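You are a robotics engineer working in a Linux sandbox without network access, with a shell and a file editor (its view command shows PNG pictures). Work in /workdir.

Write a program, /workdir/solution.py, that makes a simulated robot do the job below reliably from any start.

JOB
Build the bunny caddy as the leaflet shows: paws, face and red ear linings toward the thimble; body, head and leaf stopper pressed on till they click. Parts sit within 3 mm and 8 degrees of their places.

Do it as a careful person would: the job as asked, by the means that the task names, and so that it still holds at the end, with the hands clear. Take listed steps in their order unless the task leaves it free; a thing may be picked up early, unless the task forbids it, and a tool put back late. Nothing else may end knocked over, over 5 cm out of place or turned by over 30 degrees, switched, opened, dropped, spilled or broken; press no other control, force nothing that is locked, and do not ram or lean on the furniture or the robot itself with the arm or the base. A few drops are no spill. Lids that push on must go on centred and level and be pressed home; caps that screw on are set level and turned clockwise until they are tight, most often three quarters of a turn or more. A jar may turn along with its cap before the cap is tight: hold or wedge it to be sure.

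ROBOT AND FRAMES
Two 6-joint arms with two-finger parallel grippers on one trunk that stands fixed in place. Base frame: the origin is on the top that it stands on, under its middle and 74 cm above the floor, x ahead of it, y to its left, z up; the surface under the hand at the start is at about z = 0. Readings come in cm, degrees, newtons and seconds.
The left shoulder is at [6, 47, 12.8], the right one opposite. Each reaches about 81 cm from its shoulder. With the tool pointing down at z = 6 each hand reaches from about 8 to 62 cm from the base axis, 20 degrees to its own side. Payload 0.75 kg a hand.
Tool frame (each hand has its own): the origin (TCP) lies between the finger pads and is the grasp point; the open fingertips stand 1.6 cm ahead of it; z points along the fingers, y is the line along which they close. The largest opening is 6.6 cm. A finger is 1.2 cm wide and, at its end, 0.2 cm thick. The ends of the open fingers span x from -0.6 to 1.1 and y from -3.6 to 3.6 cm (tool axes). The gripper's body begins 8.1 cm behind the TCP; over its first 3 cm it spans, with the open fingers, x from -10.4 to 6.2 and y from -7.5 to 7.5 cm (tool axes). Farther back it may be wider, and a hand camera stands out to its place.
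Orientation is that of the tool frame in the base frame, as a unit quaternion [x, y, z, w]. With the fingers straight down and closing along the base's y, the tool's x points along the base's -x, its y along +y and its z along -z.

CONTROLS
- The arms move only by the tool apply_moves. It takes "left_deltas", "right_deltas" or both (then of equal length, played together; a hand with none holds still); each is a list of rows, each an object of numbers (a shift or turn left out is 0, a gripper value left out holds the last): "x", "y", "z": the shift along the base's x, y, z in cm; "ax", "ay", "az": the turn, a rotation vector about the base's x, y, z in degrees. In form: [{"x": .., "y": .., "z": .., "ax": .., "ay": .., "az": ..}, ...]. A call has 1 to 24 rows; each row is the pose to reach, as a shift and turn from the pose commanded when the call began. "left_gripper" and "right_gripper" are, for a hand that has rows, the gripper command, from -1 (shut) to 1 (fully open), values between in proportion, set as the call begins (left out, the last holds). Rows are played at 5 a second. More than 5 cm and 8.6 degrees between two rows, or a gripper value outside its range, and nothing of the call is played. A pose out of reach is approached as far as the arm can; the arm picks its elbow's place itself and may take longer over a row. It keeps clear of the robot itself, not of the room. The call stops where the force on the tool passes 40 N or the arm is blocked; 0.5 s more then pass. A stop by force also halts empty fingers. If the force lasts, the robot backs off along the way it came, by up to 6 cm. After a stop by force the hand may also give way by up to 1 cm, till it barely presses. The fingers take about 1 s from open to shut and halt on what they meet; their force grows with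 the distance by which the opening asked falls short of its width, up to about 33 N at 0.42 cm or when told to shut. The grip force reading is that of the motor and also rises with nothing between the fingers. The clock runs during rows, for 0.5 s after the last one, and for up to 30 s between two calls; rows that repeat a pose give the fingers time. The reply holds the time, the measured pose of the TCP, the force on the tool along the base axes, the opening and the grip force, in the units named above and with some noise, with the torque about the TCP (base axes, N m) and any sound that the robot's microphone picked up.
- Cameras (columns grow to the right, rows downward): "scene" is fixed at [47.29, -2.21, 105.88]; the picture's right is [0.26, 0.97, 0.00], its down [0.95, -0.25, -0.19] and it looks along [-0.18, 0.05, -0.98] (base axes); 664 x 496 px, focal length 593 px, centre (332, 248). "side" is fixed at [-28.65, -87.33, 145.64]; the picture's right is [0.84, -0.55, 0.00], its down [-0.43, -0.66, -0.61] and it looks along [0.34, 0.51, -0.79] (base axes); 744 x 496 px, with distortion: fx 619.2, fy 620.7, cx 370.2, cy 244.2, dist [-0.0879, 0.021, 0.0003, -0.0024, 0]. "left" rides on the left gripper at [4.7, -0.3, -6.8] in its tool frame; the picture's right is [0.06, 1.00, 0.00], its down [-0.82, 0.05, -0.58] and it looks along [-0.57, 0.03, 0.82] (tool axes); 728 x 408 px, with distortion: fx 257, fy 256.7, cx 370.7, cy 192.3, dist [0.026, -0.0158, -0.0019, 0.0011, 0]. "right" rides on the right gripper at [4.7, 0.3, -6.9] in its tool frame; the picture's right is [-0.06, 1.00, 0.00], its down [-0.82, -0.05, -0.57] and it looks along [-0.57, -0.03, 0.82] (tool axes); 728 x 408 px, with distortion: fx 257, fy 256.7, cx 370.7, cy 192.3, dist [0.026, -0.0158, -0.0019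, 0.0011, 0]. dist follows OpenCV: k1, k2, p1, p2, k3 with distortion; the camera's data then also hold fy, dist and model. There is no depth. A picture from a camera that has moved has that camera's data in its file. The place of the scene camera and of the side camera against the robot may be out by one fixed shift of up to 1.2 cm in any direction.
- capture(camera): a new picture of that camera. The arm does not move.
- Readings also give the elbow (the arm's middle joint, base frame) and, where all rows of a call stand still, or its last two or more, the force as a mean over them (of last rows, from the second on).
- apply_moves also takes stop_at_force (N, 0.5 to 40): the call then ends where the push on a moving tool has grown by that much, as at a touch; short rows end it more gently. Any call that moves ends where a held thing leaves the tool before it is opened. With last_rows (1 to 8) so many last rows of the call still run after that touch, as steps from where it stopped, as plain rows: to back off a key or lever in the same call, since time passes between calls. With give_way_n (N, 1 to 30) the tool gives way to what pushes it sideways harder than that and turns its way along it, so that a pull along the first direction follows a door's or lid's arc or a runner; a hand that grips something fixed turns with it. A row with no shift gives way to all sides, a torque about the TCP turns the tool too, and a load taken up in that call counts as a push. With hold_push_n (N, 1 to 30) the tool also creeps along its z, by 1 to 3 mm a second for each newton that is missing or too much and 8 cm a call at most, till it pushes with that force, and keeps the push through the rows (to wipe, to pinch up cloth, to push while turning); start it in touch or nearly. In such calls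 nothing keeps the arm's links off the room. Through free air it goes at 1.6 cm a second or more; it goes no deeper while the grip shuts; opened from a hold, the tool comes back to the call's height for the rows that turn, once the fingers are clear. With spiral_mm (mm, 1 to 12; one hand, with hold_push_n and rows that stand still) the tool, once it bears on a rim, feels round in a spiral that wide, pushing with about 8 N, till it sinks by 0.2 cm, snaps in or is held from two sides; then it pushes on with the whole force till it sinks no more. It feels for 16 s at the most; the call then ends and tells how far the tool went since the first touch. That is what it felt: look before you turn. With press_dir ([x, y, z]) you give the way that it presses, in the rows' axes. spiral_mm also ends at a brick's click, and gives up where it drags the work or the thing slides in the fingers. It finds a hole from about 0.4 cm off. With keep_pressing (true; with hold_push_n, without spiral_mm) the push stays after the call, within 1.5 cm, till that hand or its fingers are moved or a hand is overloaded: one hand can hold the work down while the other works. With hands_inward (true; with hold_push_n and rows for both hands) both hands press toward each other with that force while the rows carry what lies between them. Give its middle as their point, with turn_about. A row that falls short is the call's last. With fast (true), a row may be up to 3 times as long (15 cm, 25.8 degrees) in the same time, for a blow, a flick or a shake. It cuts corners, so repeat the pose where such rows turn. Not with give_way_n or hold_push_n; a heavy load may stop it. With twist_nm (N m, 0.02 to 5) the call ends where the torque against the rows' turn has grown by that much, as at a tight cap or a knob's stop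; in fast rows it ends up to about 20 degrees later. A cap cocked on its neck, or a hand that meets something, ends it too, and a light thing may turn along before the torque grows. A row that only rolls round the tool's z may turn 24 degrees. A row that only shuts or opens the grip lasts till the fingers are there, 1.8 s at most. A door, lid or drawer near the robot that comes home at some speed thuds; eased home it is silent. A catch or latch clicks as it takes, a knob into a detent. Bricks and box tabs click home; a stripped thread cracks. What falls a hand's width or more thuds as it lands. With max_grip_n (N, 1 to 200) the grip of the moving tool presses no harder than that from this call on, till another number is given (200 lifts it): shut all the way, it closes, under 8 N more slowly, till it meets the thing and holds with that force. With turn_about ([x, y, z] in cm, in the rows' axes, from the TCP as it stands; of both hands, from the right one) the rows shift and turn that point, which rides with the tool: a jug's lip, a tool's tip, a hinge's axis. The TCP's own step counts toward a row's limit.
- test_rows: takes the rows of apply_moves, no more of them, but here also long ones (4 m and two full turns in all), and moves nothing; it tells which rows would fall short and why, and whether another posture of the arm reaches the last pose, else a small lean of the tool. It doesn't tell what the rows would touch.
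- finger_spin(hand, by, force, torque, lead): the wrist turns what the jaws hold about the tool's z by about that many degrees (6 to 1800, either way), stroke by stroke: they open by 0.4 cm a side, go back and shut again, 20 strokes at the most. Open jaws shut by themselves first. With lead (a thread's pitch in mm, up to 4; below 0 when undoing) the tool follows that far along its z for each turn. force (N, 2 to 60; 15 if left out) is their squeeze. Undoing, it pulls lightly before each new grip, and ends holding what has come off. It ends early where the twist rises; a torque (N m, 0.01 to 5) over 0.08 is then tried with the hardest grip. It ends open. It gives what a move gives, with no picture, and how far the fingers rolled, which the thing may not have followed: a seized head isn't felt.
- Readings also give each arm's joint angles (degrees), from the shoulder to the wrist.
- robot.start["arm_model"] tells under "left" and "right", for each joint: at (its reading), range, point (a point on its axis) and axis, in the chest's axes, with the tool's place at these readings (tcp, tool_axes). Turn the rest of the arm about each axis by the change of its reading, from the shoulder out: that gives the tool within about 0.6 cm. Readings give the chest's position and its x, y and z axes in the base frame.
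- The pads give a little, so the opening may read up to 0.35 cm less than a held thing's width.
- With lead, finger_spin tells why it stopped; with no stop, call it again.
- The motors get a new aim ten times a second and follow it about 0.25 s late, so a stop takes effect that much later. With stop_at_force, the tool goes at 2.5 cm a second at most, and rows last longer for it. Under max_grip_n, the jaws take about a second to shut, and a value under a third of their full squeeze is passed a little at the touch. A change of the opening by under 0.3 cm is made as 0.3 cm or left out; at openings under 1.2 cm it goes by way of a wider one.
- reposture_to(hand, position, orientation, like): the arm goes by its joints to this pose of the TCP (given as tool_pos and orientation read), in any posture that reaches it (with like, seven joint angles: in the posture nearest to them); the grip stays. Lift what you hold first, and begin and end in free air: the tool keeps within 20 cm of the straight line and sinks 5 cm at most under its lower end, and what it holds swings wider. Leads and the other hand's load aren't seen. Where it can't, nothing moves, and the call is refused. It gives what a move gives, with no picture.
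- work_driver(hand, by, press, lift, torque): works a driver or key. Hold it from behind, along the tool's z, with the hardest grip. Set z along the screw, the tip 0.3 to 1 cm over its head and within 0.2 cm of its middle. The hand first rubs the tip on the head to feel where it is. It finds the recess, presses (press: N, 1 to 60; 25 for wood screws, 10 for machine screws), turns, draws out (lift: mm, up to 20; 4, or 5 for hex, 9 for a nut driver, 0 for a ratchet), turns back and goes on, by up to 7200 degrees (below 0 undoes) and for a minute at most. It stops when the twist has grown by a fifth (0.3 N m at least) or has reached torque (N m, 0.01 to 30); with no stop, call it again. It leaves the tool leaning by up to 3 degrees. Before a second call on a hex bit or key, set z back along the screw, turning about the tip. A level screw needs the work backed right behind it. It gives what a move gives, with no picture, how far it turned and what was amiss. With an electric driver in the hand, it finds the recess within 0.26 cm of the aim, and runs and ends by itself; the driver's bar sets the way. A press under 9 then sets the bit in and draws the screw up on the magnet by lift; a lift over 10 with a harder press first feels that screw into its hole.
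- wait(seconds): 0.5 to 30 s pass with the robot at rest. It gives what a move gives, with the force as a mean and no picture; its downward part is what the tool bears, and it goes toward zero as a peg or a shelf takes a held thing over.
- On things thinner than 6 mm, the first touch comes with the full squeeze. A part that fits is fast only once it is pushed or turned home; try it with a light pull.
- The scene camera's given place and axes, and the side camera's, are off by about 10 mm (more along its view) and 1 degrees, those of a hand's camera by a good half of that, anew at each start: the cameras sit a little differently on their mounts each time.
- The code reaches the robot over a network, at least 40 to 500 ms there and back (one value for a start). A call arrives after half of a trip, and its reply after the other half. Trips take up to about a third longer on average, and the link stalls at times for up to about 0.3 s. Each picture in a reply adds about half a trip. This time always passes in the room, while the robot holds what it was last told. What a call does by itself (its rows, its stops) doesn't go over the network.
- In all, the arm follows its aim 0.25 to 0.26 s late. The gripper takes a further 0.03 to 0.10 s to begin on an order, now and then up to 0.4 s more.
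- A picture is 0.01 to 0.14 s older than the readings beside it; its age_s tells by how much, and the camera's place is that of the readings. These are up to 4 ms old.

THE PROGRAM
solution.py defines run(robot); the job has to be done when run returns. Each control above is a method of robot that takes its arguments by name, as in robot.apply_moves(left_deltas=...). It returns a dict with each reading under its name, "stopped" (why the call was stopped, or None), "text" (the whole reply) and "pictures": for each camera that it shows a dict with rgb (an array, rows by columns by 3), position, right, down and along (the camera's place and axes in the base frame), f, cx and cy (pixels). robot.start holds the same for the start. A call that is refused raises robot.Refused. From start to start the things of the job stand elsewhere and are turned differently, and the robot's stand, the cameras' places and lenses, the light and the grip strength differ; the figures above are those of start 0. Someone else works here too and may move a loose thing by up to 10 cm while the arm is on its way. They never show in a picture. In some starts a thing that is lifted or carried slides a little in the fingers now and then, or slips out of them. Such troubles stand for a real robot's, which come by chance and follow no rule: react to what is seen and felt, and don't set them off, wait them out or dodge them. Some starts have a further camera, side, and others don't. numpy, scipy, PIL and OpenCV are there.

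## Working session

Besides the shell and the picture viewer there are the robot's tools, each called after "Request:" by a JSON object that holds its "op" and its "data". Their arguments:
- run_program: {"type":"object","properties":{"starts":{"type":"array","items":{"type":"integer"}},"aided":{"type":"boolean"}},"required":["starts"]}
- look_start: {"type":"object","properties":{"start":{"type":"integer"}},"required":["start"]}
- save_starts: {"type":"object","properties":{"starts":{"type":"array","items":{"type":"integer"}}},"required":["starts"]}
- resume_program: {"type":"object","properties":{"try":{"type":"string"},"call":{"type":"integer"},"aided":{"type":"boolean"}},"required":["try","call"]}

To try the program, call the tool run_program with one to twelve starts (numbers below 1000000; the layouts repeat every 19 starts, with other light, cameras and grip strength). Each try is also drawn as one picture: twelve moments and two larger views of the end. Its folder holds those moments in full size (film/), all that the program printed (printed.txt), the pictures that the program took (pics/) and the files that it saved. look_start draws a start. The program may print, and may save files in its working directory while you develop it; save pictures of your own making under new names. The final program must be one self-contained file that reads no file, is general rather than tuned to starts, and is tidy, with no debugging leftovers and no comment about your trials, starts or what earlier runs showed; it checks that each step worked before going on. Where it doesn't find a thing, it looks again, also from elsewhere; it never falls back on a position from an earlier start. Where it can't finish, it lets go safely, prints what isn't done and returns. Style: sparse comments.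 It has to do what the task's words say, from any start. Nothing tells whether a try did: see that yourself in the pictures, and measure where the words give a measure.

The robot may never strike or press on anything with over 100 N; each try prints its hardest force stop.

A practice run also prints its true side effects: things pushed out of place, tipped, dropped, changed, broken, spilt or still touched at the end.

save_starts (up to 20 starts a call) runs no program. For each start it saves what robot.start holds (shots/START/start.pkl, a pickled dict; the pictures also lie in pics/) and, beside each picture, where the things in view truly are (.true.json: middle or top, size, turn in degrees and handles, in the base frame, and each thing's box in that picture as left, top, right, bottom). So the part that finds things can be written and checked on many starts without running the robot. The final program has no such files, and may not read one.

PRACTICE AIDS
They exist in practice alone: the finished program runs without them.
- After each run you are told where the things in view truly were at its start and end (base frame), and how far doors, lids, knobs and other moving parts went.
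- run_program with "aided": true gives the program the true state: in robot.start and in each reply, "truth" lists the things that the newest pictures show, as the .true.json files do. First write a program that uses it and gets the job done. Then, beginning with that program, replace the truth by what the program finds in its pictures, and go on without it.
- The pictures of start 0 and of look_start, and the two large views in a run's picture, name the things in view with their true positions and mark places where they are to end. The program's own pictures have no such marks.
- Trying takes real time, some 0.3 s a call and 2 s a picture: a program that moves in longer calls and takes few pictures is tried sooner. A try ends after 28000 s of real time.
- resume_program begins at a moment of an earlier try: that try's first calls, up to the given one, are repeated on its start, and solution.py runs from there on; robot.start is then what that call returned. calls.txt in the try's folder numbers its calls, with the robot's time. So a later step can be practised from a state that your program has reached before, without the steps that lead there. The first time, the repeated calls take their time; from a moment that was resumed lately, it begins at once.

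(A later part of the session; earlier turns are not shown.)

```bash
cd /workdir && wc -l geo.py kin.py parts.py vision.py arm.py rig.py calib.py find.py grip.py job.py main.py && cat job.py
```

```text
   396 geo.py
    52 kin.py
   137 parts.py
   229 vision.py
   146 arm.py
   334 rig.py
   130 calib.py
   488 find.py
   133 grip.py
   404 job.py
    13 main.py
  2462 total
from grip import *


# ---------------------------------------------------------------- the job

SEEN, EMPTY = 0.3, 0.2
MOUTH = grid((-1.2, 1.2), (-1.2, 1.2), (-1, 0, 0.6))


def play_of(part):
    """How far the part may be from its known pose; the pads leave it little play across their faces."""
    tilt = {EAR: 1, HEAD: 5}.get(part.shape, 2.5)
    return np.array([0.4, 0.06, 0.4, tilt, 8, tilt] if part.holder else [0.5, 0.5, 0.5, 8, 8, 8])


class Job:
    def __init__(self, robot):
        self.rig = Rig(robot)
        self.scout = Scout(self.rig)
        self.base, self.parts = self.scout.base, self.scout.parts
        self.done = []
        self.mishaps = (Trouble, robot.Refused, ValueError, IndexError)

    # Looking

    def confirm(self, part, views):
        """Refines the part's pose in fresh views; forgets it if the last of them doesn't show it there."""
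        before, others = part.pose, self.scout.others(part)
        score, T = settle_pose(part, views, others), part.pose
        if score < 0.45:
            afresh = identify(part, at(T, part.blob)[:2], views, others)
            score, part.pose = (afresh, part.pose) if afresh > score + 0.05 else (score, T)
        T = part.pose if part.faced else spun_like(part.pose, before)
        last = Fit({part: LOOSE / 100}, views[-1:], others, (3, 2)).score[part]
        part.pose = T
        if score < 0.22 or last < 0.12 or self.afloat(part) > 0.8:
            part.pose = before
            self.scout.forget(part)
            raise Trouble(f'the {part.name} is not where it was')

    def follow_base(self, before, apart=()):
        for part in self.done:
            if part not in apart:
                part.pose = self.base.pose @ inv(before) @ part.pose

    def measure(self, part, views):
        """Fits the part, the base and what the part goes on together; tells the part's score."""
        give = {part: play_of(part), self.base: FLAT * [0.5, 0.5, 1, 1, 1, 0.5]}
        if part.on is not self.base:
            give[part.on] = np.array([0.3, 0.3, 0.05, 1.5, 1.5, 3])
        before = {thing: thing.pose for thing in give}
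        fit = Fit(give, views, self.scout.others(*give), (10, 7, 5, 3, 2, 2), (0.08, 0.25))
        if fit.score[self.base] < 0.25 and fit.count[self.base] > 40:
            for thing in give:
                thing.pose = before[thing]
            self.scout.find_base()
            self.follow_base(before[self.base])
            return None
        self.follow_base(before[self.base], give)
        if fit.score[part] < SEEN:
            part.pose = before[part]
        elif not part.faced:
            part.pose = spun_like(part.pose, before[part])
        return fit.score[part]

    def side_views(self, arm, part, probes):
        views = []
        for spans in (((11, 20), (12, 55)), ((11, 28), (8, 80))):
            while len(views) < 2:
                view = self.rig.watch(arm, probes, [view.eye for view in views], (part, part.on), *spans)
                if view is None:
                    break
                views.append(view)
        return views

    def regard(self, part, views):
        """Finds how the part sits in the fingers; with several views, also after it slid far. Tells if it is seen."""
        held, tool, others = part.pose, part.holder.tool(), self.scout.others(part)

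        def refined(T):
            part.pose = T
            return Fit({part: play_of(part)}, views, others, (10, 7, 5, 3, 2), STILL).score[part], part.pose

        found = [(SEEN, held), refined(held)]
        if len(views) > 1:
            steps = np.arange(-1.8, 1.9, 0.3)
            poses = tool @ pose(PAD_X * X_AXIS + 0.5 * UP, ry(np.arange(-54, 55, 9))) @ shifted(held, -PAD_X * X_AXIS - 0.5 * UP)
            solids = [(thing.shape, thing.pose) for thing in others]
            shifts = grid(steps, [0], steps) @ tool[:3, :3].T
            found.append(refined(inv(tool) @ best_match(part.shape, poses, shifts, views, solids)))
        score, T = max(found, key=lambda pair: pair[0])
        part.pose = T if part.faced else spun_like(T, held)
        return score > SEEN

    def check_grip(self, part):
        rig, arm = self.rig, part.holder
        rig.relax(arm)
        own = rig.capture(arm)
        if not self.regard(part, [own]):
            probes = at(part.placed(rig.tools()), part.shape.probes)
            self.regard(part, self.side_views(rig.other(arm), part, probes) + [own])
            rig.park(rig.other(arm))

    def check_front(self, part, views):
        """Tells if the held part's front is where it is thought to be; if not, turns its pose to suit."""
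        rig, turn = self.rig, 0
        T, solids = part.placed(rig.tools()), rig.solids((part,))
        if part.shape is BODY:
            turn = body_spin(T, views, solids)
        elif part.shape is HEAD:
            for side in (0, 180, 0):
                if abs(face_votes(part, views, solids)) < 2:
                    probes = at(T, part.blob - 2.7 * rz(side + np.arange(-60, 61, 30))[:, :, 1])
                    view = rig.watch(rig.other(part.holder), probes, (), (), (11, 26), (8, 50))
                    views = views + [view] * (view is not None)
            turn = 180 * (face_votes(part, views, solids) < 0)
        if abs(turn) > 20:
            part.pose = part.pose @ pose(R=rz(turn))
        return abs(turn) <= 20

    def seat_guess(self, part, views):
        """Puts the part on its seat, as high and, if it has play there, as slanted as it looks."""
        turned = part.goal @ pose(R=rz(azimuth((inv(part.goal) @ part.pose)[:3, 0])))
        slants = (-6, -3, 0, 3, 6) if part.shape is EAR else [0]
        poses = [turned @ pose(UP * 0.6, turn(slant)) @ pose(-UP * 0.6) for slant in grid(slants, slants, [0])]
        shifts = np.arange(0, part.depth, 0.4)[:, None] * turned[:3, 2]
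        solids = [(thing.shape, thing.pose) for thing in self.scout.others(part)]
        scores = match(part.shape, poses, shifts, views, solids) - 0.04 * shifts.any(1)
        i, j = np.unravel_index(scores.argmax(), scores.shape)
        part.pose = shifted(poses[i], shifts[j])

    def inspect(self, part, views):
        """Measures how the part sits; takes a closer look before it finds fault."""
        rig = self.rig
        self.seat_guess(part, views)
        if (self.measure(part, views) or 0) > SEEN and part.in_place():
            return
        views = []
        for arm in rig.arms:
            rig.park(rig.other(arm))
            views += self.side_views(arm, part, at(part.goal, part.shape.probes))
        self.seat_guess(part, views)
        if (self.measure(part, views) or 0) < SEEN:
            self.scout.forget(part)

    # Handling

    def afloat(self, part):
        """How far the part seems to be above what it rests on; below zero, how deep in it."""
        points = at(part.pose, part.shape.cloud)
        return min(points[:, 2].min(), gaps(self.rig.solids((part,)), points, 0).min())

    def socketed(self, part):
        return part.engaged() or (self.afloat(part) < -0.4 and angle(part.pose[:3, 2], UP) < 25)

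    def grounded(self, part):
        """The part's pose, raised out of whatever it seems to sink into."""
        return part.pose if self.socketed(part) else shifted(part.pose, UP * np.clip(-self.afloat(part), 0, 0.4))

    def opening(self, arm, tool, width, most, part):
        """The widest opening, up to most beyond width, that keeps the fingers clear."""
        choices = np.minimum(width + np.linspace(most, TIGHT, 4), WIDEST)
        clear = self.rig.clearance(arm, np.tile(arm.joints(tool), (4, 1)), choices, (part,), alone=True)
        return choices[(clear >= min(0.4, clear[-1] - 0.05)).argmax()]

    def stand_off(self, arm, tool):
        """Joints that hold the hand back from tool, as far as it takes to be well clear of things."""
        q = arm.joints(tool @ pose(-UP * (STANDOFF + np.arange(5.0))[:, None]))
        usable = (np.abs(q - q[0]).max(1) < 25) & (arm.chain.room(q) > 2)
        return q[np.where(usable, np.minimum(self.rig.clearance(arm, q), 1.5), -99).argmax()]

    def pick(self, grips, move):
        """Takes the part up; tells False if it lies too differently from what the move was planned for."""
        rig, part, arm = self.rig, grips.part, move.arm
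        rig.park(rig.other(arm))
        grip, width = inv(self.grounded(part)) @ move.pick, grips.width[move.kind]
        view = rig.watch(arm, at(part.pose, part.shape.probes), [at(move.pick, arm.mount[:3, 3] - UP * STANDOFF)], (part,))
        gap = self.opening(arm, move.pick, width, 1.9, part)
        rig.narrow(arm, min(gap, arm.gap))
        rig.travel(arm, self.stand_off(arm, move.pick))
        rig.relax(arm, gap, rows=3)
        self.confirm(part, [view] * (view is not None) + [rig.capture(arm)])
        tool = self.grounded(part) @ grip
        change = offset(tool, move.pick)
        if norm(change[:3]) > 0.7 or norm(change[3:]) > 8:
            return False
        grips.tried.append(tool)
        try:
            for back, tolerance in ((2.6, ROUGH), (0.6, SNUG), (0, SNUG)):
                rig.servo(arm, tool @ pose(-UP * back), tolerance, rounds=3)
                if norm(at(tool, -UP * back) - arm.tool()[:3, 3]) > 0.6:
                    raise Trouble(f'the hand did not get to the {part.name}')
        except Trouble:
            arm.anchor(rig.slide(arm, tool @ pose(-UP * STANDOFF)))
            raise
        rig.relax(arm, 0, rows=4)
        self.feel(arm, part, width)
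        rise = part.goal[:3, 2] * (part.depth + 1.5) if part.engaged() else UP * LIFT
        move.rests = [part.pose] * (not self.socketed(part))
        move.rests[:0] = [move.place @ inv(grip)] * (not move.seating)
        held, contact = inv(arm.tool()) @ part.pose, UP * grips.height[move.kind]
        R = held[:3, :3]
        if part.shape is not HEAD:
            R = swing(R @ grip[:3, 1], Y_AXIS) @ R
        part.pose, part.holder, arm.load = pose(at(held, contact) * [1, 0, 1] - R @ contact, R), arm, part
        arm.anchor(rig.slide(arm, shifted(arm.tool(), rise)))
        self.feel(arm, part, width)
        return True

    def feel(self, arm, part, width):
        """Makes sure that what the fingers hold is as wide as the part."""
        if not max(width - 0.6, EMPTY) < arm.gap < width + 0.35:
            self.let_go(arm, part)
            self.scout.forget(part)
            raise Trouble(f'the fingers do not hold the {part.name}')

    def let_go(self, arm, part):
        """Opens the hand and draws it back."""
        rig = self.rig
        part.pose, part.holder, arm.load = part.placed(rig.tools()), None, None
        rig.relax(arm, rows=2)
        rig.relax(arm, self.opening(arm, arm.tool(), arm.gap + 0.2, 1.4, part), rows=3)
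        arm.anchor(rig.slide(arm, arm.tool() @ pose(-UP * STANDOFF)))

    @staticmethod
    def over(part, goal, like, rise=0):
        """The tool pose, near like, that holds the part at goal moved by rise."""
        return shifted(goal if part.faced else spun_like(goal, like @ part.pose), rise) @ inv(part.pose)

    def put_down(self, grips, choices):
        """Sets the held part down at the first of these poses that the grip allows, else on any bare place."""
        rig, part, arm = self.rig, grips.part, grips.part.holder
        as_held = [rz(a) @ part.placed(rig.tools())[:3, :3] for a in range(0, 360, 45)]
        spots = list(self.scout.spots(part))
        anywhere = (part.resting(spot, R) for turns in (stable(part), as_held) for spot in spots for R in turns)
        blocked = []
        for rest in chain(choices, anywhere):
            (score,), (like,) = grips.held().rate(arm, rest)
            if score == -np.inf or any(norm(rest[:3, 3] - place) < 6 for place in blocked):
                continue
            rig.park(rig.other(arm))
            rig.travel(arm, arm.joints(self.over(part, rest, like, UP * LIFT)))
            self.check_grip(part)
            rig.servo(arm, self.over(part, rest, like, UP * 1.9), ROUGH, rounds=1)
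            if rig.sink(arm, self.over(part, rest, like), UP, np.zeros(3), 0.2, -0.35, 4) < 0.7:
                return self.let_go(arm, part)
            blocked.append(rest[:3, 3])
            arm.anchor(rig.slide(arm, shifted(arm.tool(), UP * LIFT)))
        raise Trouble(f'there is no place to put the {part.name} down')

    def insert(self, grips, like):
        """Sets the held part on its seat; tells whether it went in."""
        rig, part = self.rig, grips.part
        arm, near = part.holder, False

        def above(height):
            return self.over(part, part.goal, like, part.goal[:3, 2] * height)

        for _ in range(6):
            if not near:
                rig.park(rig.other(arm))
                rig.travel(arm, arm.joints(above(part.depth + LIFT)))
                self.check_grip(part)
            if rig.clearance(arm, arm.joints(above(0)), without=(part,), alone=True) < -0.15:
                (score,), (like,) = grips.held().rate(arm, part.goal, seating=True)
                if score == -np.inf:
                    return False
                near = False
                continue
            rig.servo(arm, above(part.depth + 1.1), ROUGH, rounds=2)
            rig.relax(arm)
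            probes = np.vstack([at(part.placed(rig.tools()), part.shape.probes), at(part.goal, MOUTH + UP * part.depth)])
            views = self.side_views(rig.other(arm), part, probes) + [rig.capture(arm)]
            aimed, score = above(0), self.measure(part, views)
            near = score is not None
            if near and score < SEEN and not self.regard(part, views):
                return False
            change = offset(above(0), aimed)
            if not near or score < SEEN or norm(change[:3]) > 0.9 or norm(change[3:]) > 7:
                continue
            if not self.check_front(part, views):
                return False
            rig.heard.clear()
            grips.tried.append(above(0))
            if rig.sink(arm, above(0), part.goal[:3, 2], part.pose[:3, 3], part.depth, -0.35, 6) < 0.65 * part.depth:
                self.let_go(arm, part)
                part.clicked, part.presses = part.clicks and rig.clicked(), 0
                self.inspect(part, [rig.capture(arm) for arm in rig.arms])
                return True
        return False

    def press(self, part):
        """Presses on the part's top with shut fingertips till it clicks."""
        rig = self.rig
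        toward, tilt, roll = grid(np.arange(0, 360, 15), np.arange(0, 51, 5), (0, 180)).T
        tip = np.c_[PAD_X + 0.4 * np.cos(np.radians(roll)) * np.minimum(tilt / 10, 1), 0 * tilt, 1.6 + 0 * tilt]
        tools = pose(at(part.pose, UP * part.shape.high[2]), leaning(toward, tilt, roll)) @ pose(-tip)
        scores = []
        for arm in rig.arms:
            q = arm.joints(np.stack([shifted(tools, UP * h) for h in (-0.5, LIFT)]))
            clear = rig.clearance(arm, q[0], 0, (part,), alone=True)
            scores.append(np.minimum(arm.chain.room(q).min(0), 20) - tilt / 2 + 15 * np.minimum(clear, 0.8) - 99 * (clear < 0.2))
        side, best = np.unravel_index(np.argmax(scores + rig.random.uniform(0, 1, np.shape(scores))), np.shape(scores))
        arm, tool = rig.arms[side], tools[best]
        rig.park(rig.other(arm))
        rig.narrow(arm, 0)
        rig.travel(arm, arm.joints(shifted(tool, UP * LIFT)))
        rig.servo(arm, shifted(tool, UP * 1.1), ROUGH, tip[best], 2)
        rig.heard.clear()
        rig.sink(arm, tool, UP, tip[best], 0.15, -0.7, 3)
        if not rig.clicked():
            rig.push(arm, tip[best])
        rig.relax(arm, rows=2)
        arm.anchor(rig.slide(arm, shifted(tool, UP * LIFT)))
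        part.clicked, part.presses = rig.clicked(), part.presses + 1
        self.inspect(part, [rig.capture(arm) for arm in rig.arms])

    # The steps

    def advance(self, grips):
        """Does the next thing that the part needs; tells whether it needs nothing more."""
        part = grips.part
        if part.holder:
            self.put_down(grips, [])
        elif part.pose is None:
            self.scout.find(part)
        elif part.clicked and part.engaged():
            return True
        elif not part.in_place():
            move = plan(grips, self.grounded(part), self.scout.spots(part))
            if move is None:
                self.scout.forget(part)
                raise Trouble(f'no grip was found for the {part.name}')
            if self.pick(grips, move) and not (move.seating and self.insert(grips, move.place)):
                self.put_down(grips, move.rests)
                grips.detours += not move.seating
        elif part.clicks and part.presses < 4:
            self.press(part)
        else:
            return True
        return False

    def recover(self):
        """Takes stock after a mishap: the arms stop pressing, and what has left a hand counts as lost."""
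        for arm in self.rig.arms:
            self.rig.relax(arm, rows=5)
            if arm.load and arm.gap < EMPTY:
                self.scout.forget(arm.load)

    def mount(self, part):
        grips, reasons = Grips(self.rig, part), ['it would not go home']
        for _ in range(30):
            try:
                if self.advance(grips):
                    return self.done.append(part)
            except self.mishaps as mishap:
                reasons.append(str(mishap))
                self.recover()
                if reasons.count(reasons[-1]) > (1 if 'not found' in reasons[-1] else 4):
                    break
        raise Trouble(f'gave up on the {part.name}: {reasons[-1]}')

    def review(self):
        """Looks the whole caddy over and takes back what no longer sits in its place."""
        rig, views = self.rig, []
        probes = np.vstack([at(part.goal, part.shape.probes[:2]) for part in self.parts])
        for arm in rig.arms:
            rig.park(rig.other(arm))
            for _ in range(2):
                view = rig.watch(arm, probes, [view.eye for view in views], self.parts, (20, 30), (25, 65))
                views += [view] * (view is not None)
        for part in self.parts:
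            if part.on.pose is not None:
                self.inspect(part, views)
            if part.on.pose is None or part.pose is None or not part.in_place():
                self.done.remove(part)

    def survey(self):
        for _ in range(2):
            with suppress(*self.mishaps):
                return self.scout.survey()
            self.recover()
        self.scout.survey()

    def build(self):
        for _ in range(3):
            for part in self.parts:
                if part not in self.done:
                    self.mount(part)
            self.review()
            if len(self.done) == len(self.parts):
                return

    def withdraw(self):
        for arm in self.rig.arms:
            for _ in range(3):
                try:
                    self.recover()
                    if arm.load:
                        self.put_down(Grips(self.rig, arm.load), [])
                    self.rig.park(arm)
                    break
                except self.mishaps as mishap:
                    print('While withdrawing:', mishap)
```

```bash
cd /workdir && cat grip.py parts.py main.py devrun.py d2.py
```

```text
from find import *


# ---------------------------------------------------------------- choosing a grip

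STANDOFF, LIFT, PAD_X, TIGHT = 4.0, 3.0, 0.25, 0.7


def levelled(T):
    """T turned about its own axis so that its y lies level."""
    return T @ pose(R=rz(azimuth(T[2, :3])))


def spun_like(T, other):
    """T turned about its own axis to match other as nearly as it can."""
    return pose(T[:3, 3], swing(other[:3, 2], T[:3, 2]) @ other[:3, :3])


class Grips:
    """Tool poses in a part's frame. Rows are kinds of grip; columns are turns that look alike on a round part."""

    def __init__(self, rig, part):
        self.rig, self.part, self.margin = rig, part, 0.05
        self.detours, self.tried = 0, []
        shape, holds = part.shape, range(len(part.holds))
        turns = np.arange(0, 360, {EAR: 90, BODY: 10}.get(shape, 15))
        if shape is HEAD:
            kinds = grid(holds, [0.4], np.arange(0, 151, 12), np.arange(0, 360, 30))
        elif shape is EAR:
            kinds = grid(holds, (0.4, 0.8, 1.1, 1.35, 1.5, 1.65, 1.8), np.arange(0, 101, 4), (0, 180))
        else:
            kinds = grid(holds, (0.4, 0.8, 1.1, 1.35), np.arange(0, 151, 7.5), (0, 180))
        kinds = np.c_[np.array(part.holds)[kinds[:, 0].astype(int)], kinds[:, 1:]]
        if shape in (THIMBLE, SPOOL, STOPPER):
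            kinds = np.vstack([kinds, grid([shape.half[2]], [shape.high[2]], (0.8, 1.1, 1.25, 1.35), [90], (90, -90))])
        columns = 1 if part.faced else len(turns)
        height, width, depth, tilt, roll = np.repeat(kinds, len(turns), 0).T
        poses = (pose(UP * height[:, None], leaning(np.tile(turns, len(kinds)), tilt, roll))
                 @ pose(-PAD_X * X_AXIS - UP * depth[:, None]))

        def room(solid, more, back=0):
            return gaps([(solid, np.eye(4))], at(poses, hand_centres(width + more) - UP * back), HAND[:, 3]).min(1)

        snug = room(shape, 0.3)
        fits = (snug > -0.05) & (snug < 0.4) & (room(shape, TIGHT, 1.5) > 0.05) & (room(shape, TIGHT, 3) > 0.05)
        cost = 0.4 * depth + 1.0 * (np.abs(roll) == 90) * (shape is not HEAD) + 1.5 * (width > 1) * (shape is EAR)
        if shape is BODY:
            cost += 5 * np.maximum(0.1 - room(Shape(*shape.pieces[1:]), -0.25), 0)
        self.poses, self.fits = poses.reshape(-1, columns, 4, 4), fits.reshape(-1, columns)
        self.height, self.width, self.cost = height[::columns], width[::columns], cost[::columns]

    def held(self):
        """The one grip that the part is held with now."""
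        hold, columns = copy(self), self.poses.shape[1]
        hold.poses = (pose(R=rz(np.arange(columns) * 360 / columns)) @ inv(self.part.pose))[None]
        hold.fits, hold.cost, hold.width = np.ones((1, columns), bool), np.zeros(1), np.array([self.part.holder.gap])
        hold.margin = -0.2
        return hold

    def rate(self, arm, T, seating=False):
        """How well each kind of grip suits the arm with the part at T, and the tool's pose in its best turn."""
        part = self.part
        tools = (T if part.faced else levelled(T)) @ self.poses
        tilt = angle(tools[..., :3, 2], -UP)
        valid = self.fits & (tilt < min(100, 56 + 6 * T[2, 3])) & (np.abs(tools[..., 2, 1]) < 0.45)
        rise = T[:3, 2] * (LIFT + part.depth) if seating else UP * LIFT
        ways = np.stack([tools[valid], tools[valid] @ pose(-UP * STANDOFF), shifted(tools[valid], rise)], 1)
        q = arm.joints(ways)
        room = arm.chain.room(q).min(1)
        free = (room > 2 + 5 * self.margin) & (np.abs(q - q[:, :1]).max((1, 2)) < 50)
        clear, gap = np.full(len(q), 9.0), self.width[np.nonzero(valid)[0]] + TIGHT
        for k in range(3):
            clear[free] = np.minimum(clear[free], self.rig.clearance(arm, q[free, k], gap[free], (part,), alone=True))
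            free &= clear > self.margin
        score = np.full(valid.shape, -np.inf)
        score[valid] = np.where(free, 2.5 * np.minimum(clear - 0.5, 0) + np.minimum(room / 25 - 1, 0), -np.inf)
        score -= (tilt / (50 if seating else 70)) ** 2 + 2 * np.abs(tools[..., 2, 1]) + self.cost[:, None]
        for tried in self.tried:
            unlike = norm(tools[..., :3, 3] - tried[:3, 3]) / 5 + angle(tools[..., :3, 2], tried[:3, 2]) / 15
            score -= 1.5 * np.exp(-unlike ** 2)
        best, rows = score.argmax(1), np.arange(len(score))
        return score[rows, best], tools[rows, best]


class Move:
    """One carry by an arm: the tool's poses at its two ends, and how good it is."""

    def __init__(self, arm, here, there, seating):
        total = here[0] + there[0]
        self.kind = total.argmax()
        self.arm, self.score, self.seating = arm, total[self.kind], seating
        self.pick, self.place = here[1][self.kind], there[1][self.kind]


def stable(part):
    """The ways in which a part may be put down."""
    upright = rests(0, rolls=range(0, 360, 45) if part.faced else (0,))
    if part.shape is HEAD:
        return upright + rests(60, rolls=(0, 180), step=60)
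    lying = {BODY: rests(101.5, rolls=(-38, -142), step=45), THIMBLE: rests(95, step=30), SPOOL: rests(90, step=30),
             EAR: rests(90, rolls=(90, -90), step=45), CUSHION: rests(90, step=30), CARROT: rests(85, step=30), STOPPER: rests(85, step=30)}.get(part.shape, [])
    return lying if part.shape in (CARROT, STOPPER) else upright + lying


def plan(grips, lying, spots):
    """The next carry: to the seat if one grip serves well, else to a resting place from which one does."""
    part, arms = grips.part, grips.rig.arms
    here = [grips.rate(arm, lying, part.engaged()) for arm in arms]
    seat = [grips.rate(arm, part.goal, seating=True) for arm in arms]

    def link(a, b, seating=False):
        return max((Move(*ends, seating) for ends in zip(arms, a, b)), key=lambda move: move.score)

    best = link(here, seat, True)
    best_score, stops = best.score, []
    for spot in spots:
        if best_score > -4.5:
            break
        for R in stable(part):
            stops.append([grips.rate(arm, part.resting(spot, R)) for arm in arms])
            first = link(here, stops[-1])
            score = 0.4 * first.score + link(stops[-1], seat).score - 1 - grips.detours
            if score > best_score:
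                best, best_score = first, score
    if best_score == -np.inf:
        onward = [link(stop, seat).score for stop in stops]
        for stop in stops:
            first = link(here, stop)
            if first.score > -np.inf:
                score = first.score + max(link(stop, second).score + rest for second, rest in zip(stops, onward))
                if score > best_score:
                    best, best_score = first, score
    return best if best_score > -np.inf else None
from geo import *


# ---------------------------------------------------------------- the kit
# Each part has its origin under its middle and faces its -y.

DECK, BOARD_TOP = 2.3, 0.8
BODY_PEG, THIMBLE_PEG, SPOOL_PEG, CARROT_HOLE, RECESS = (0, 1.8), (1.2, -4.2), (7.4, 2.2), (7.2, -3.6), (-7.2, -1.2)
SLOT_X = 1.13
UPRIGHT, ABOUT = pose(R=rx(90)), pose(R=rz(180))


def peg(centre, radius, top):
    return Lathe([(radius, DECK, WOOD), (radius, top, WOOD), (0, top, WOOD)], centre, gap=0.15)


def pit(centre, radius, top, bottom, paint):
    return Lathe([(radius, top, paint), (radius, bottom, paint), (0, bottom, paint)], centre, gap=0.15)


def mirrored(half):
    return half + [(-x, z) for x, z in half[::-1]]


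def board(length, width, top):
    return Shape(Slab(oblong(24, 22), 0, BOARD_TOP - 0.05, WOOD, gap=0.8),
                 Slab(oblong(23, 21), BOARD_TOP - 0.04, BOARD_TOP, FELT, gap=0.8),
                 Slab(oblong(length, width, 0, 7), BOARD_TOP, top, BROWN, gap=0.4))


BASE = Shape(Slab(rounded(21.6, 13.2, 2.6), 0, DECK, MINT, holes=[(*CARROT_HOLE, 0.83), (*RECESS, 2.26)]),
             peg(BODY_PEG, 0.59, 4), peg(THIMBLE_PEG, 0.59, 3.8), peg(SPOOL_PEG, 0.39, 7.25),
             pit(CARROT_HOLE, 0.83, DECK, 0.7, DARK), pit(RECESS, 2.26, DECK, 1.65, MINT))
BODY = Shape(Lathe([(0, 1.9, DARK), (0.65, 1.9, DARK), (0.65, 0, CREAM), (2.29, 0, CREAM), (2.64, 0.6, BLUE),
                    (2.72, 1.8, BLUE), (2.69, 2.6, BLUE), (2.57, 3.4, BLUE), (2.35, 4.3, CREAM), (1.81, 5.58, CREAM),
                    (1.3, 6.2, CREAM), (0.49, 6.2, WOOD), (0.49, 8.3, WOOD), (0, 8.3, WOOD)]),
             Ball((0, 2.9, 1.3), 0.89, WHITE), *(Ball((x, -2.15, 4.2), 0.64, CREAM) for x in (-1.1, 1.1)))
COLLAR = Shape(Lathe([(0.6, 0, PINK), (2.27, 0, PINK), (2.27, 0.9, PINK), (0.6, 0.9, DARK), (0.6, 0, DARK)]))
HEAD = Shape(Ball((0, 0, 2.2), 2.6, CREAM, [(x, 0.49, 0.33) for x in (-SLOT_X, SLOT_X)], floor=0),
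             Lathe([(0, 0, DARK), (0.53, 0, CREAM), (1.39, 0, CREAM)]), Ball((0, -2.55, 2.2), 0.27, PINK),
             *(Ball((x, -2.2, 2.95), 0.22, DARK) for x in (-0.98, 0.98)),
             *(Ball((x, -2.33, 1.75), 0.36, WHITE) for x in (-0.45, 0.45)))
EAR = Shape(Slab(mirrored([(0.45, 1.4), (0.85, 2.3), (1.05, 3.8), (0.95, 5.3), (0.6, 6.6), (0.25, 7.1)]),
                 -0.3, 0.3, CREAM, UPRIGHT, gap=0.15),
            Slab(mirrored([(0.45, 0), (0.45, 1.45)]), -0.3, 0.3, CREAM, UPRIGHT, gap=0.15),
            Slab(mirrored([(0.3, 2.3), (0.65, 3.8), (0.58, 5.3), (0.25, 6.4)]), 0.3, 0.31, RED, UPRIGHT, gap=0.15))
THIMBLE = Shape(Lathe([(0, 2, GOLD), (0.65, 2, GOLD), (0.8, 0, BRASS), (0.98, 0, BRASS), (0.98, 0.22, BRASS),
                       (0.88, 0.32, BRASS), (0.77, 1.92, GOLD), (0.55, 2.13, GOLD), (0, 2.2, GOLD)], gap=0.12))
SPOOL = Shape(Lathe([(0.5, 0, WOOD), (1.7, 0, WOOD), (1.7, 0.32, WOOD), (1.62, 0.32, PURPLE), (1.62, 3.88, WOOD),
                     (1.7, 3.88, WOOD), (1.7, 4.2, WOOD), (0.5, 4.2, DARK), (0.5, 0, DARK)]))
CUSHION = Shape(Lathe([(0, 0, WOOD), (2.2, 0, WOOD), (2.2, 2.08, WOOD), (0, 2.08, WOOD)]),
                Ball((0, 0, 2.3), (2.17, 2.17, 1.68), ROSE, floor=2.0))
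CARROT = Shape(Lathe([(0, 0, ORANGE), (0.6, 0, ORANGE), (0.77, 0.2, ORANGE), (0.78, 1.75, ORANGE),
                      (1.01, 3.2, ORANGE), (1.16, 4.2, ORANGE), (1.245, 5.15, ORANGE), (1.22, 6, ORANGE),
                      (1.05, 6.4, ORANGE), (0.5, 6.4, DARK), (0.5, 3, DARK), (0, 3, DARK)], gap=0.15))
STOPPER = Shape(Lathe([(0, 0, GREEN), (0.49, 0, GREEN), (0.49, 0.9, GREEN), (0.72, 0.9, GREEN), (0.7, 1.8, GREEN),
                       (0.86, 2.94, GREEN), (0.645, 3.43, GREEN), (0, 3.43, GREEN)], gap=0.12))
BUNNY_BOARD, NOTIONS_BOARD = board(13, 3, 2.2), board(14, 4, 2.4)
LEAFLET = Shape(Slab(oblong(42, 30, 0, 15), -0.04, 0, WHITE, pose(R=rx(62)), gap=1.0),
                Hull([(x, y, z) for x in (-20.5, 20.5) for y, z in ((0.5, 0), (14.3, 26), (19.3, 0))]))
POLE = Shape(Lathe([(5, 0, NONE), (5, 14, NONE), (3, 15, NONE), (3, 70, NONE), (0, 70, NONE)], gap=2))
PEDESTAL = Shape(Lathe([(10.5, 0, NONE), (10.5, 1, NONE), (7.5, 1, NONE), (7.5, 16, NONE), (0, 16, NONE)], gap=2))


class Thing:
    """A shape at a pose; while an arm holds it, the pose is in that arm's tool frame."""

    def __init__(self, name, shape, T=None):
        self.name, self.shape, self.pose, self.holder = name, shape, T, None

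    def placed(self, tools):
        return self.pose if self.holder is None else tools[self.holder] @ self.pose


def rests(*tilts, rolls=(0,), step=20):
    """Rotations for these tilts of a part's axis, all the way round."""
    return [rz(a) @ ry(tilt) @ rz(roll) for tilt in tilts for roll in rolls
            for a in (range(0, 360, step) if tilt % 180 else [0])]


class Part(Thing):
    """A loose part.

    paint shows most at the height blob, rests are the ways it may lie, and holds the heights and widths at
    which it is gripped. It ends at seat in the frame of the thing it goes on, after sliding in by depth.
    """

    def __init__(self, name, shape, paint, blob, rests, holds, on, seat, depth, lean=0, faced=False, clicks=False):
        super().__init__(name, shape)
        self.paint, self.blob, self.rests, self.holds = paint, UP * blob, rests, holds
        self.on, self.seat, self.depth, self.faced, self.clicks = on, pose(seat, ry(lean)), depth, faced, clicks
        self.clicked, self.presses, self.last = False, 0, None

    @property
    def goal(self):
        """Its pose when seated; the head makes up for half of what the body is turned."""
        turned = azimuth((inv(self.on.goal) @ self.on.pose)[:3, 0]) if self.shape is HEAD else 0
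        return self.on.pose @ self.seat @ pose(R=rz(-turned / 2))

    def misfit(self):
        """How it sits against its seat: cm aside, cm high, degrees of tilt and of turn."""
        T = inv(self.goal) @ self.pose
        return np.array([norm(T[:2, 3]), T[2, 3], angle(T[:3, 2], UP), abs(azimuth(T[:3, 0])) * self.faced])

    def engaged(self):
        aside, high, tilt, _ = self.misfit()
        return aside < 0.6 and high < self.depth and tilt < 25

    def in_place(self):
        loose = self.clicks and not self.clicked
        limits = (0.45, 0.3, 12, 9) if self.shape is EAR else (0.35, 0.7, 7, 4) if loose else (0.35, 0.3, 7, 8)
        return (self.misfit() < limits).all()

    def resting(self, spot, R):
        return pose(spot - np.r_[(R @ self.blob)[:2], (self.shape.cloud @ R[2]).min()], R)


def kit(base):
    """The parts in the leaflet's order."""
    body = Part('body', BODY, BLUE, 2.4, rests(0, rolls=range(0, 360, 30)) + rests(85, 101.5, rolls=(-38, -142), step=15),
                [(1.3, 5.38), (1.9, 5.44), (2.6, 5.4)], base, (*BODY_PEG, DECK), 1.7, faced=True, clicks=True)
    collar = Part('collar', COLLAR, PINK, 0.6, rests(0), [(0.5, 4.54)], body, (0, 0, 6.2), 2.1)
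    head = Part('head', HEAD, CREAM, 2.2, rests(0, rolls=range(0, 360, 20)), [(2.2, 5.2)],
                body, (0, 0, 7.1), 1.2, faced=True, clicks=True)
    ears = [Part(name, EAR, RED, 4.2, rests(90, rolls=(90, -90), step=15), [(4.6, 0.6), (5.6, 0.6), (3.9, 2.1)],
                 head, (0.82 * side, 0, 3.38), 1.25, 15 * side, faced=True) for name, side in (('right ear', 1), ('left ear', -1))]
    thimble = Part('thimble', THIMBLE, GOLD, 1.1, rests(0, 96, 180, step=30), [(1.0, 1.67), (1.4, 1.62)],
                   base, (*THIMBLE_PEG, DECK), 1.5)
    spool = Part('spool', SPOOL, PURPLE, 2.1, rests(0) + rests(90)[:9], [(2.1, 3.3), (2.9, 3.3)],
                 base, (*SPOOL_PEG, DECK), 4.9)
    cushion = Part('pincushion', CUSHION, ROSE, 2.8, rests(0, 90, 135, 180, step=30), [(1.5, 4.4)],
                   base, (*RECESS, 1.65), 0.65)
    carrot = Part('carrot', CARROT, ORANGE, 3.6, rests(0, 84, 180, step=15), [(4.7, 2.42), (5.4, 2.48)],
                  base, (*CARROT_HOLE, 0.7), 1.6)
    stopper = Part('leaf stopper', STOPPER, GREEN, 2, rests(0, 85, 180), [(2.1, 1.5), (2.6, 1.62)],
                   carrot, (0, 0, 5.5), 0.9, clicks=True)
    return [body, collar, head, *ears, thimble, spool, cushion, carrot, stopper]
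from job import *


def run(robot):
    job = Job(robot)
    try:
        job.survey()
        job.build()
    except job.mishaps as mishap:
        print('Stopped:', mishap)
    job.withdraw()
    missing = [part.name for part in job.parts if part not in job.done or part.clicks != part.clicked]
    print('Not done: ' + ', '.join(missing) if missing else 'The caddy is built.')
from job import *
import pickle, time, os
np.set_printoptions(precision=2,suppress=True,linewidth=220)
class Tap:
    "counts calls, logs replies"
    def __init__(s,robot,first=0): s.r=robot; s.start=robot.start; s.n=first; s.log=[]; s.pics=[]; s.tag=''; s.truth=[]; s.Refused=robot.Refused
    def __getattr__(s,k):
        f=getattr(s.r,k)
        def call(**a):
            r=f(**a); s.n+=1
            new=r.get('truth') or []; s.truth=[t for t in s.truth if t['name'] not in [u['name'] for u in new]]+new
            s.log.append(dict(n=s.n,k=k,tag=s.tag,a=a,r={x:y for x,y in r.items() if x not in('pictures','arm_model')}))
            if k=='capture':
                rig=s.job.rig; np.save(f'p{len(s.pics)}.npy',r['pictures'][a['camera']]['rgb'])
                s.pics.append(dict(n=s.n,cam=a['camera'],pic={k:v for k,v in r['pictures'][a['camera']].items() if k!='rgb'},fault=[x.fault for x in rig.arms],truth=r.get('truth'),q=[x.q for x in rig.arms],gap=[x.gap for x in rig.arms],tag=s.tag,things=things_of(s.job)))
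            return r
        return call
def things_of(job): return {t.name:(t.pose,t.holder and t.holder.name) for t in job.rig.things}
def state_of(job,**more):
    return dict(things=things_of(job),arms=[{k:getattr(a,k) for k in('fault','gains','lag','command','q','gap','given_mount')} for a in job.rig.arms],done=[p.name for p in job.done],clicked=[p.clicked for p in job.parts],heaps=[(h[0].pieces[0].field[3:-3,3:-3,3:-3]<0,h[0].low) for h in job.scout.heaps],**more)
def restore(job,st):
    for a,d in zip(job.rig.arms,st['arms']):
        for k,v in d.items(): setattr(a,k,v)
        a.correct(a.fault); a.load=None
        if np.ndim(a.lag)>1: a.lag=LAG
    for t in job.rig.things:
        t.pose,h=st['things'][t.name]; t.holder=h and job.rig.arms[h=='right']
        if h: t.holder.load=t
    job.done=[p for p in job.parts if p.name in st['done']]
    for p,c in zip(job.parts,st['clicked']): p.clicked=c
    job.rig.unknown=job.scout.heaps=[(Shape(Heap(*h)),np.eye(4)) for h in st.get('heaps',[])]
def slim(start): return {k:v for k,v in start.items() if k!='pictures'}|{'pictures':{n:{k:v for k,v in start['pictures'][n].items() if k!='rgb'} for n in('left','right')}}
def begin(robot,src=None):
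    "src=(run,checkpoint name)"
    if src:
        d=pickle.load(open(f'/workdir/runs/{src[0]}/ck.pkl','rb')); st=d['ck'][src[1]]
        tap=Tap(robot,st['n']); tap.start=d['start']
    else: tap=Tap(robot); tap.start=slim(robot.start)
    job=Job(tap); tap.job=job; tap.ck={}; tap.t0=time.time()
    if src: restore(job,st); tap.st=st
    return tap,job
def mark(tap,name,**more):
    tap.ck[name]=state_of(tap.job,n=tap.n,**more); tap.tag=name
    pickle.dump(dict(start=tap.start,ck=tap.ck),open('ck.pkl','wb')); tap.say(f'[{name}] t {time.time()-tap.t0:.0f} cpu {time.process_time():.0f}')
def finish(tap):
    arms=tap.job.rig.arms
    pickle.dump(dict(log=tap.pics,calls=tap.log,start=tap.start,fault=[a.fault for a in arms],gains=[a.gains for a in arms],base=tap.job.base.pose,things=things_of(tap.job)),open('log.pkl','wb'))
def instrument(tap,job):
    "dev logging to a file"
    rig=job.rig; F=open('dev.txt','w',buffering=1)
    def say(*a): print(f'{tap.n:4d} p{len(tap.pics):<3d}',*a,file=F)
    tap.say=say
    def wrap_(obj,name,after):
        f=getattr(obj,name)
        def g(*a,**k):
            n=tap.n; pre=[t.pose for t in a if isinstance(t,Thing)]
            try: r=f(*a,**k)
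            except Trouble as e: say(name,'TROUBLE',e); raise
            except Exception as e:
                import traceback; say(name,'CRASH',traceback.format_exc(limit=-2).replace('\n','|')[:600]); raise
            after(r,n,pre,*a,**k); return r
        setattr(obj,name,g)
    def tr(p):
        if p.pose is None: return 'LOST'
        c=at(p.placed(rig.tools()),p.shape.middle); ts=[t for t in tap.truth if t['name']==TN.get(p.name)]
        if not ts: return ''
        t=min(ts,key=lambda t:norm(t['centre']-c)); return (t['centre'],t['yaw'],t['tilt'])
    wrap_(rig,'servo',lambda r,n,pre,arm,T,tol,point=(0,0,0),rounds=0: say('  servo',tap.n-n,at(arm.tool(),point)-at(T,point),offset(arm.tool(),T)[3:].round(1)) if r>3 else None)
    def trace(arm,n): 
        for c in tap.log[len(tap.log)-(tap.n-n):]:
            r=c['r']; T=pose(r[arm.name+'_tool_pos'],Rotation.from_quat(r[arm.name+'_orientation']).as_matrix())
            yield arm.tool(arm.chain.joints(T)),r.get(arm.name+'_mean force',r[arm.name+'_force'])
    def sunk(r,n,pre,arm,T,axis,tip,mouth,floor,force):
        e=[(at(t,tip)-at(T,tip),f) for t,f in trace(arm,n)]
        say(f'  sink mouth {mouth} -> {r:.2f} rot',offset(arm.tool(),T)[3:].round(1),'h/side/Fz',' '.join(f'{100*d@axis:.0f}/{100*norm(d-d@axis*axis):.0f}/{f[2]:.0f}' for d,f in e),rig.heard)
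    def pushed(r,n,pre,arm,tip):
        e=list(trace(arm,n)); say('  push z/Fz',' '.join(f'{100*(at(t,tip)-at(e[0][0],tip))[2]:.0f}/{f[2]:.0f}' for t,f in e),'moved',at(e[-1][0],tip)-at(e[0][0],tip),offset(e[-1][0],e[0][0])[3:].round(1),rig.heard)
    wrap_(rig,'sink',sunk); wrap_(rig,'push',pushed)
    fits=[]; init=Fit.__init__
    def init2(s,*a,**k): init(s,*a,**k); fits[:]=[s]
    Fit.__init__=init2
    def dd(p,pre): return offset(p.pose,pre[0]) if p.pose is not None and pre[0] is not None else ''
    wrap_(job,'measure',lambda r,n,pre,p,views: say('  measure',len(views),np.array([*fits[0].score.values()]),'n',np.array([*fits[0].count.values()]).astype(int),'d',dd(p,pre),'BASE MOVED'*(r is None)))
    wrap_(job,'regard',lambda r,n,pre,p,views: say('  regard',len(views),r,f'{fits[0].score[p]:.2f} n {fits[0].count[p]:.0f} d',dd(p,pre)))
    wrap_(job,'confirm',lambda r,n,pre,p,views: say('  confirm',len(views),f'{fits[0].score[p]:.2f}',dd(p,pre),'at',at(p.pose,p.shape.middle).round(1),f'tilt {angle(p.pose[:3,2],UP):.0f}',tr(p)))
    wrap_(job,'pick',lambda r,n,pre,g,m: say('pick',g.part.name,r,m.arm.name,'seat' if m.seating else 'REST',f'score {m.score:.1f} tilts {angle(m.pick[:3,2],-UP):.0f} {angle(m.place[:3,2],-UP):.0f} h {g.height[m.kind]} cost {g.cost[m.kind]:.2f} w {g.width[m.kind]} gap {m.arm.gap}'))
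    wrap_(job,'inspect',lambda r,n,pre,p,v: say('inspect',p.name,p.pose is not None and (p.misfit(),bool(p.in_place())),p.clicked,tr(p)))
    wrap_(job,'put_down',lambda r,n,pre,g,c: say('put_down',g.part.name,at(g.part.pose,g.part.shape.middle).round(1)))
    wrap_(job,'insert',lambda r,n,pre,g,c: say('INSERT FAILED',g.part.name) if not r else None)
    wrap_(job,'check_front',lambda r,n,pre,p,v: say('  front',r,'extra calls',tap.n-n,'' if r else 'TROUBLE') if p.name in('body','head') else None)
    wrap_(rig,'play',lambda r,n,pre,*a: say('  FAILED play',r[:80],a[0].motors.round()) if r else None)
    def glided(r,n,pre,arm,knots):
        e=arm.tool()[:3,3]-arm.tool(knots[-1])[:3,3]; c=rig.clearance(arm,arm.q,load=arm.load); c0=rig.clearance(arm,knots[-1],load=arm.load)
        say('  servo glide',e.round(1),f'clear {c:.1f} planned {c0:.1f}')
    wrap_(rig,'glide',glided)
    wrap_(job,'advance',lambda *a: None)
    wrap_(job,'mount',lambda r,n,pre,p: mark(tap,p.name))
    wrap_(job,'review',lambda *a: mark(tap,'review'))
    wrap_(job.scout,'find',lambda r,n,pre,p: say('FOUND',p.name,at(p.pose,p.shape.middle).round(1),f'tilt {angle(p.pose[:3,2],UP):.0f}',tr(p)))
    wrap_(job.scout,'close_views',lambda r,n,pre,p: say('  close look',p.name,at(p.pose,p.shape.middle).round(1),len(r)))
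    def surveyed(*a):
        for p in rig.things:
            if p.pose is None: say('SURVEY missed',p.name); continue
            t=tr(p); c=at(p.pose,p.shape.middle)
            if t and (norm(c-t[0])>1.6 or abs(angle(p.pose[:3,2],UP)-t[2])>15): say('SURVEY wrong',p.name,c.round(1),f'tilt {angle(p.pose[:3,2],UP):.0f}',t)
        mark(tap,'survey')
    wrap_(job.scout,'survey',surveyed); wrap_(job.scout,'find_base',lambda *a: say('FOUND base',job.base.pose[:3,3]))
    crun=Calibration.run
    def run2(s):
        r=crun(s); say('calibration' if r else 'calibration FAILED',s.misfit.round(1)); return r
    Calibration.run=run2
def drive_all(robot,src=None,first=None):
    import traceback
    tap,job=begin(robot,src); instrument(tap,job)
    try:
        try:
            if not src: job.survey()
            if first: first(tap,job)
            job.build()
        except job.mishaps as e: print('Stopped:',str(e)[:200]); tap.say('STOPPED',e)
        job.withdraw()
        print('done',len(job.done),'calls',tap.n,'pics',len(tap.pics))
    except Exception: traceback.print_exc(limit=-2); tap.say('CRASH',traceback.format_exc())
    finally: finish(tap)
TN={'body':'bunny body','collar':'bunny collar','head':'bunny head','thimble':'thimble','spool':'wooden spool','pincushion':'pincushion','carrot':'carrot needle tube','leaf stopper':'leaf stopper','left ear':'wooden ear','right ear':'wooden ear','base':'caddy base'}
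from devrun import *
def run(robot): drive_all(robot)
```

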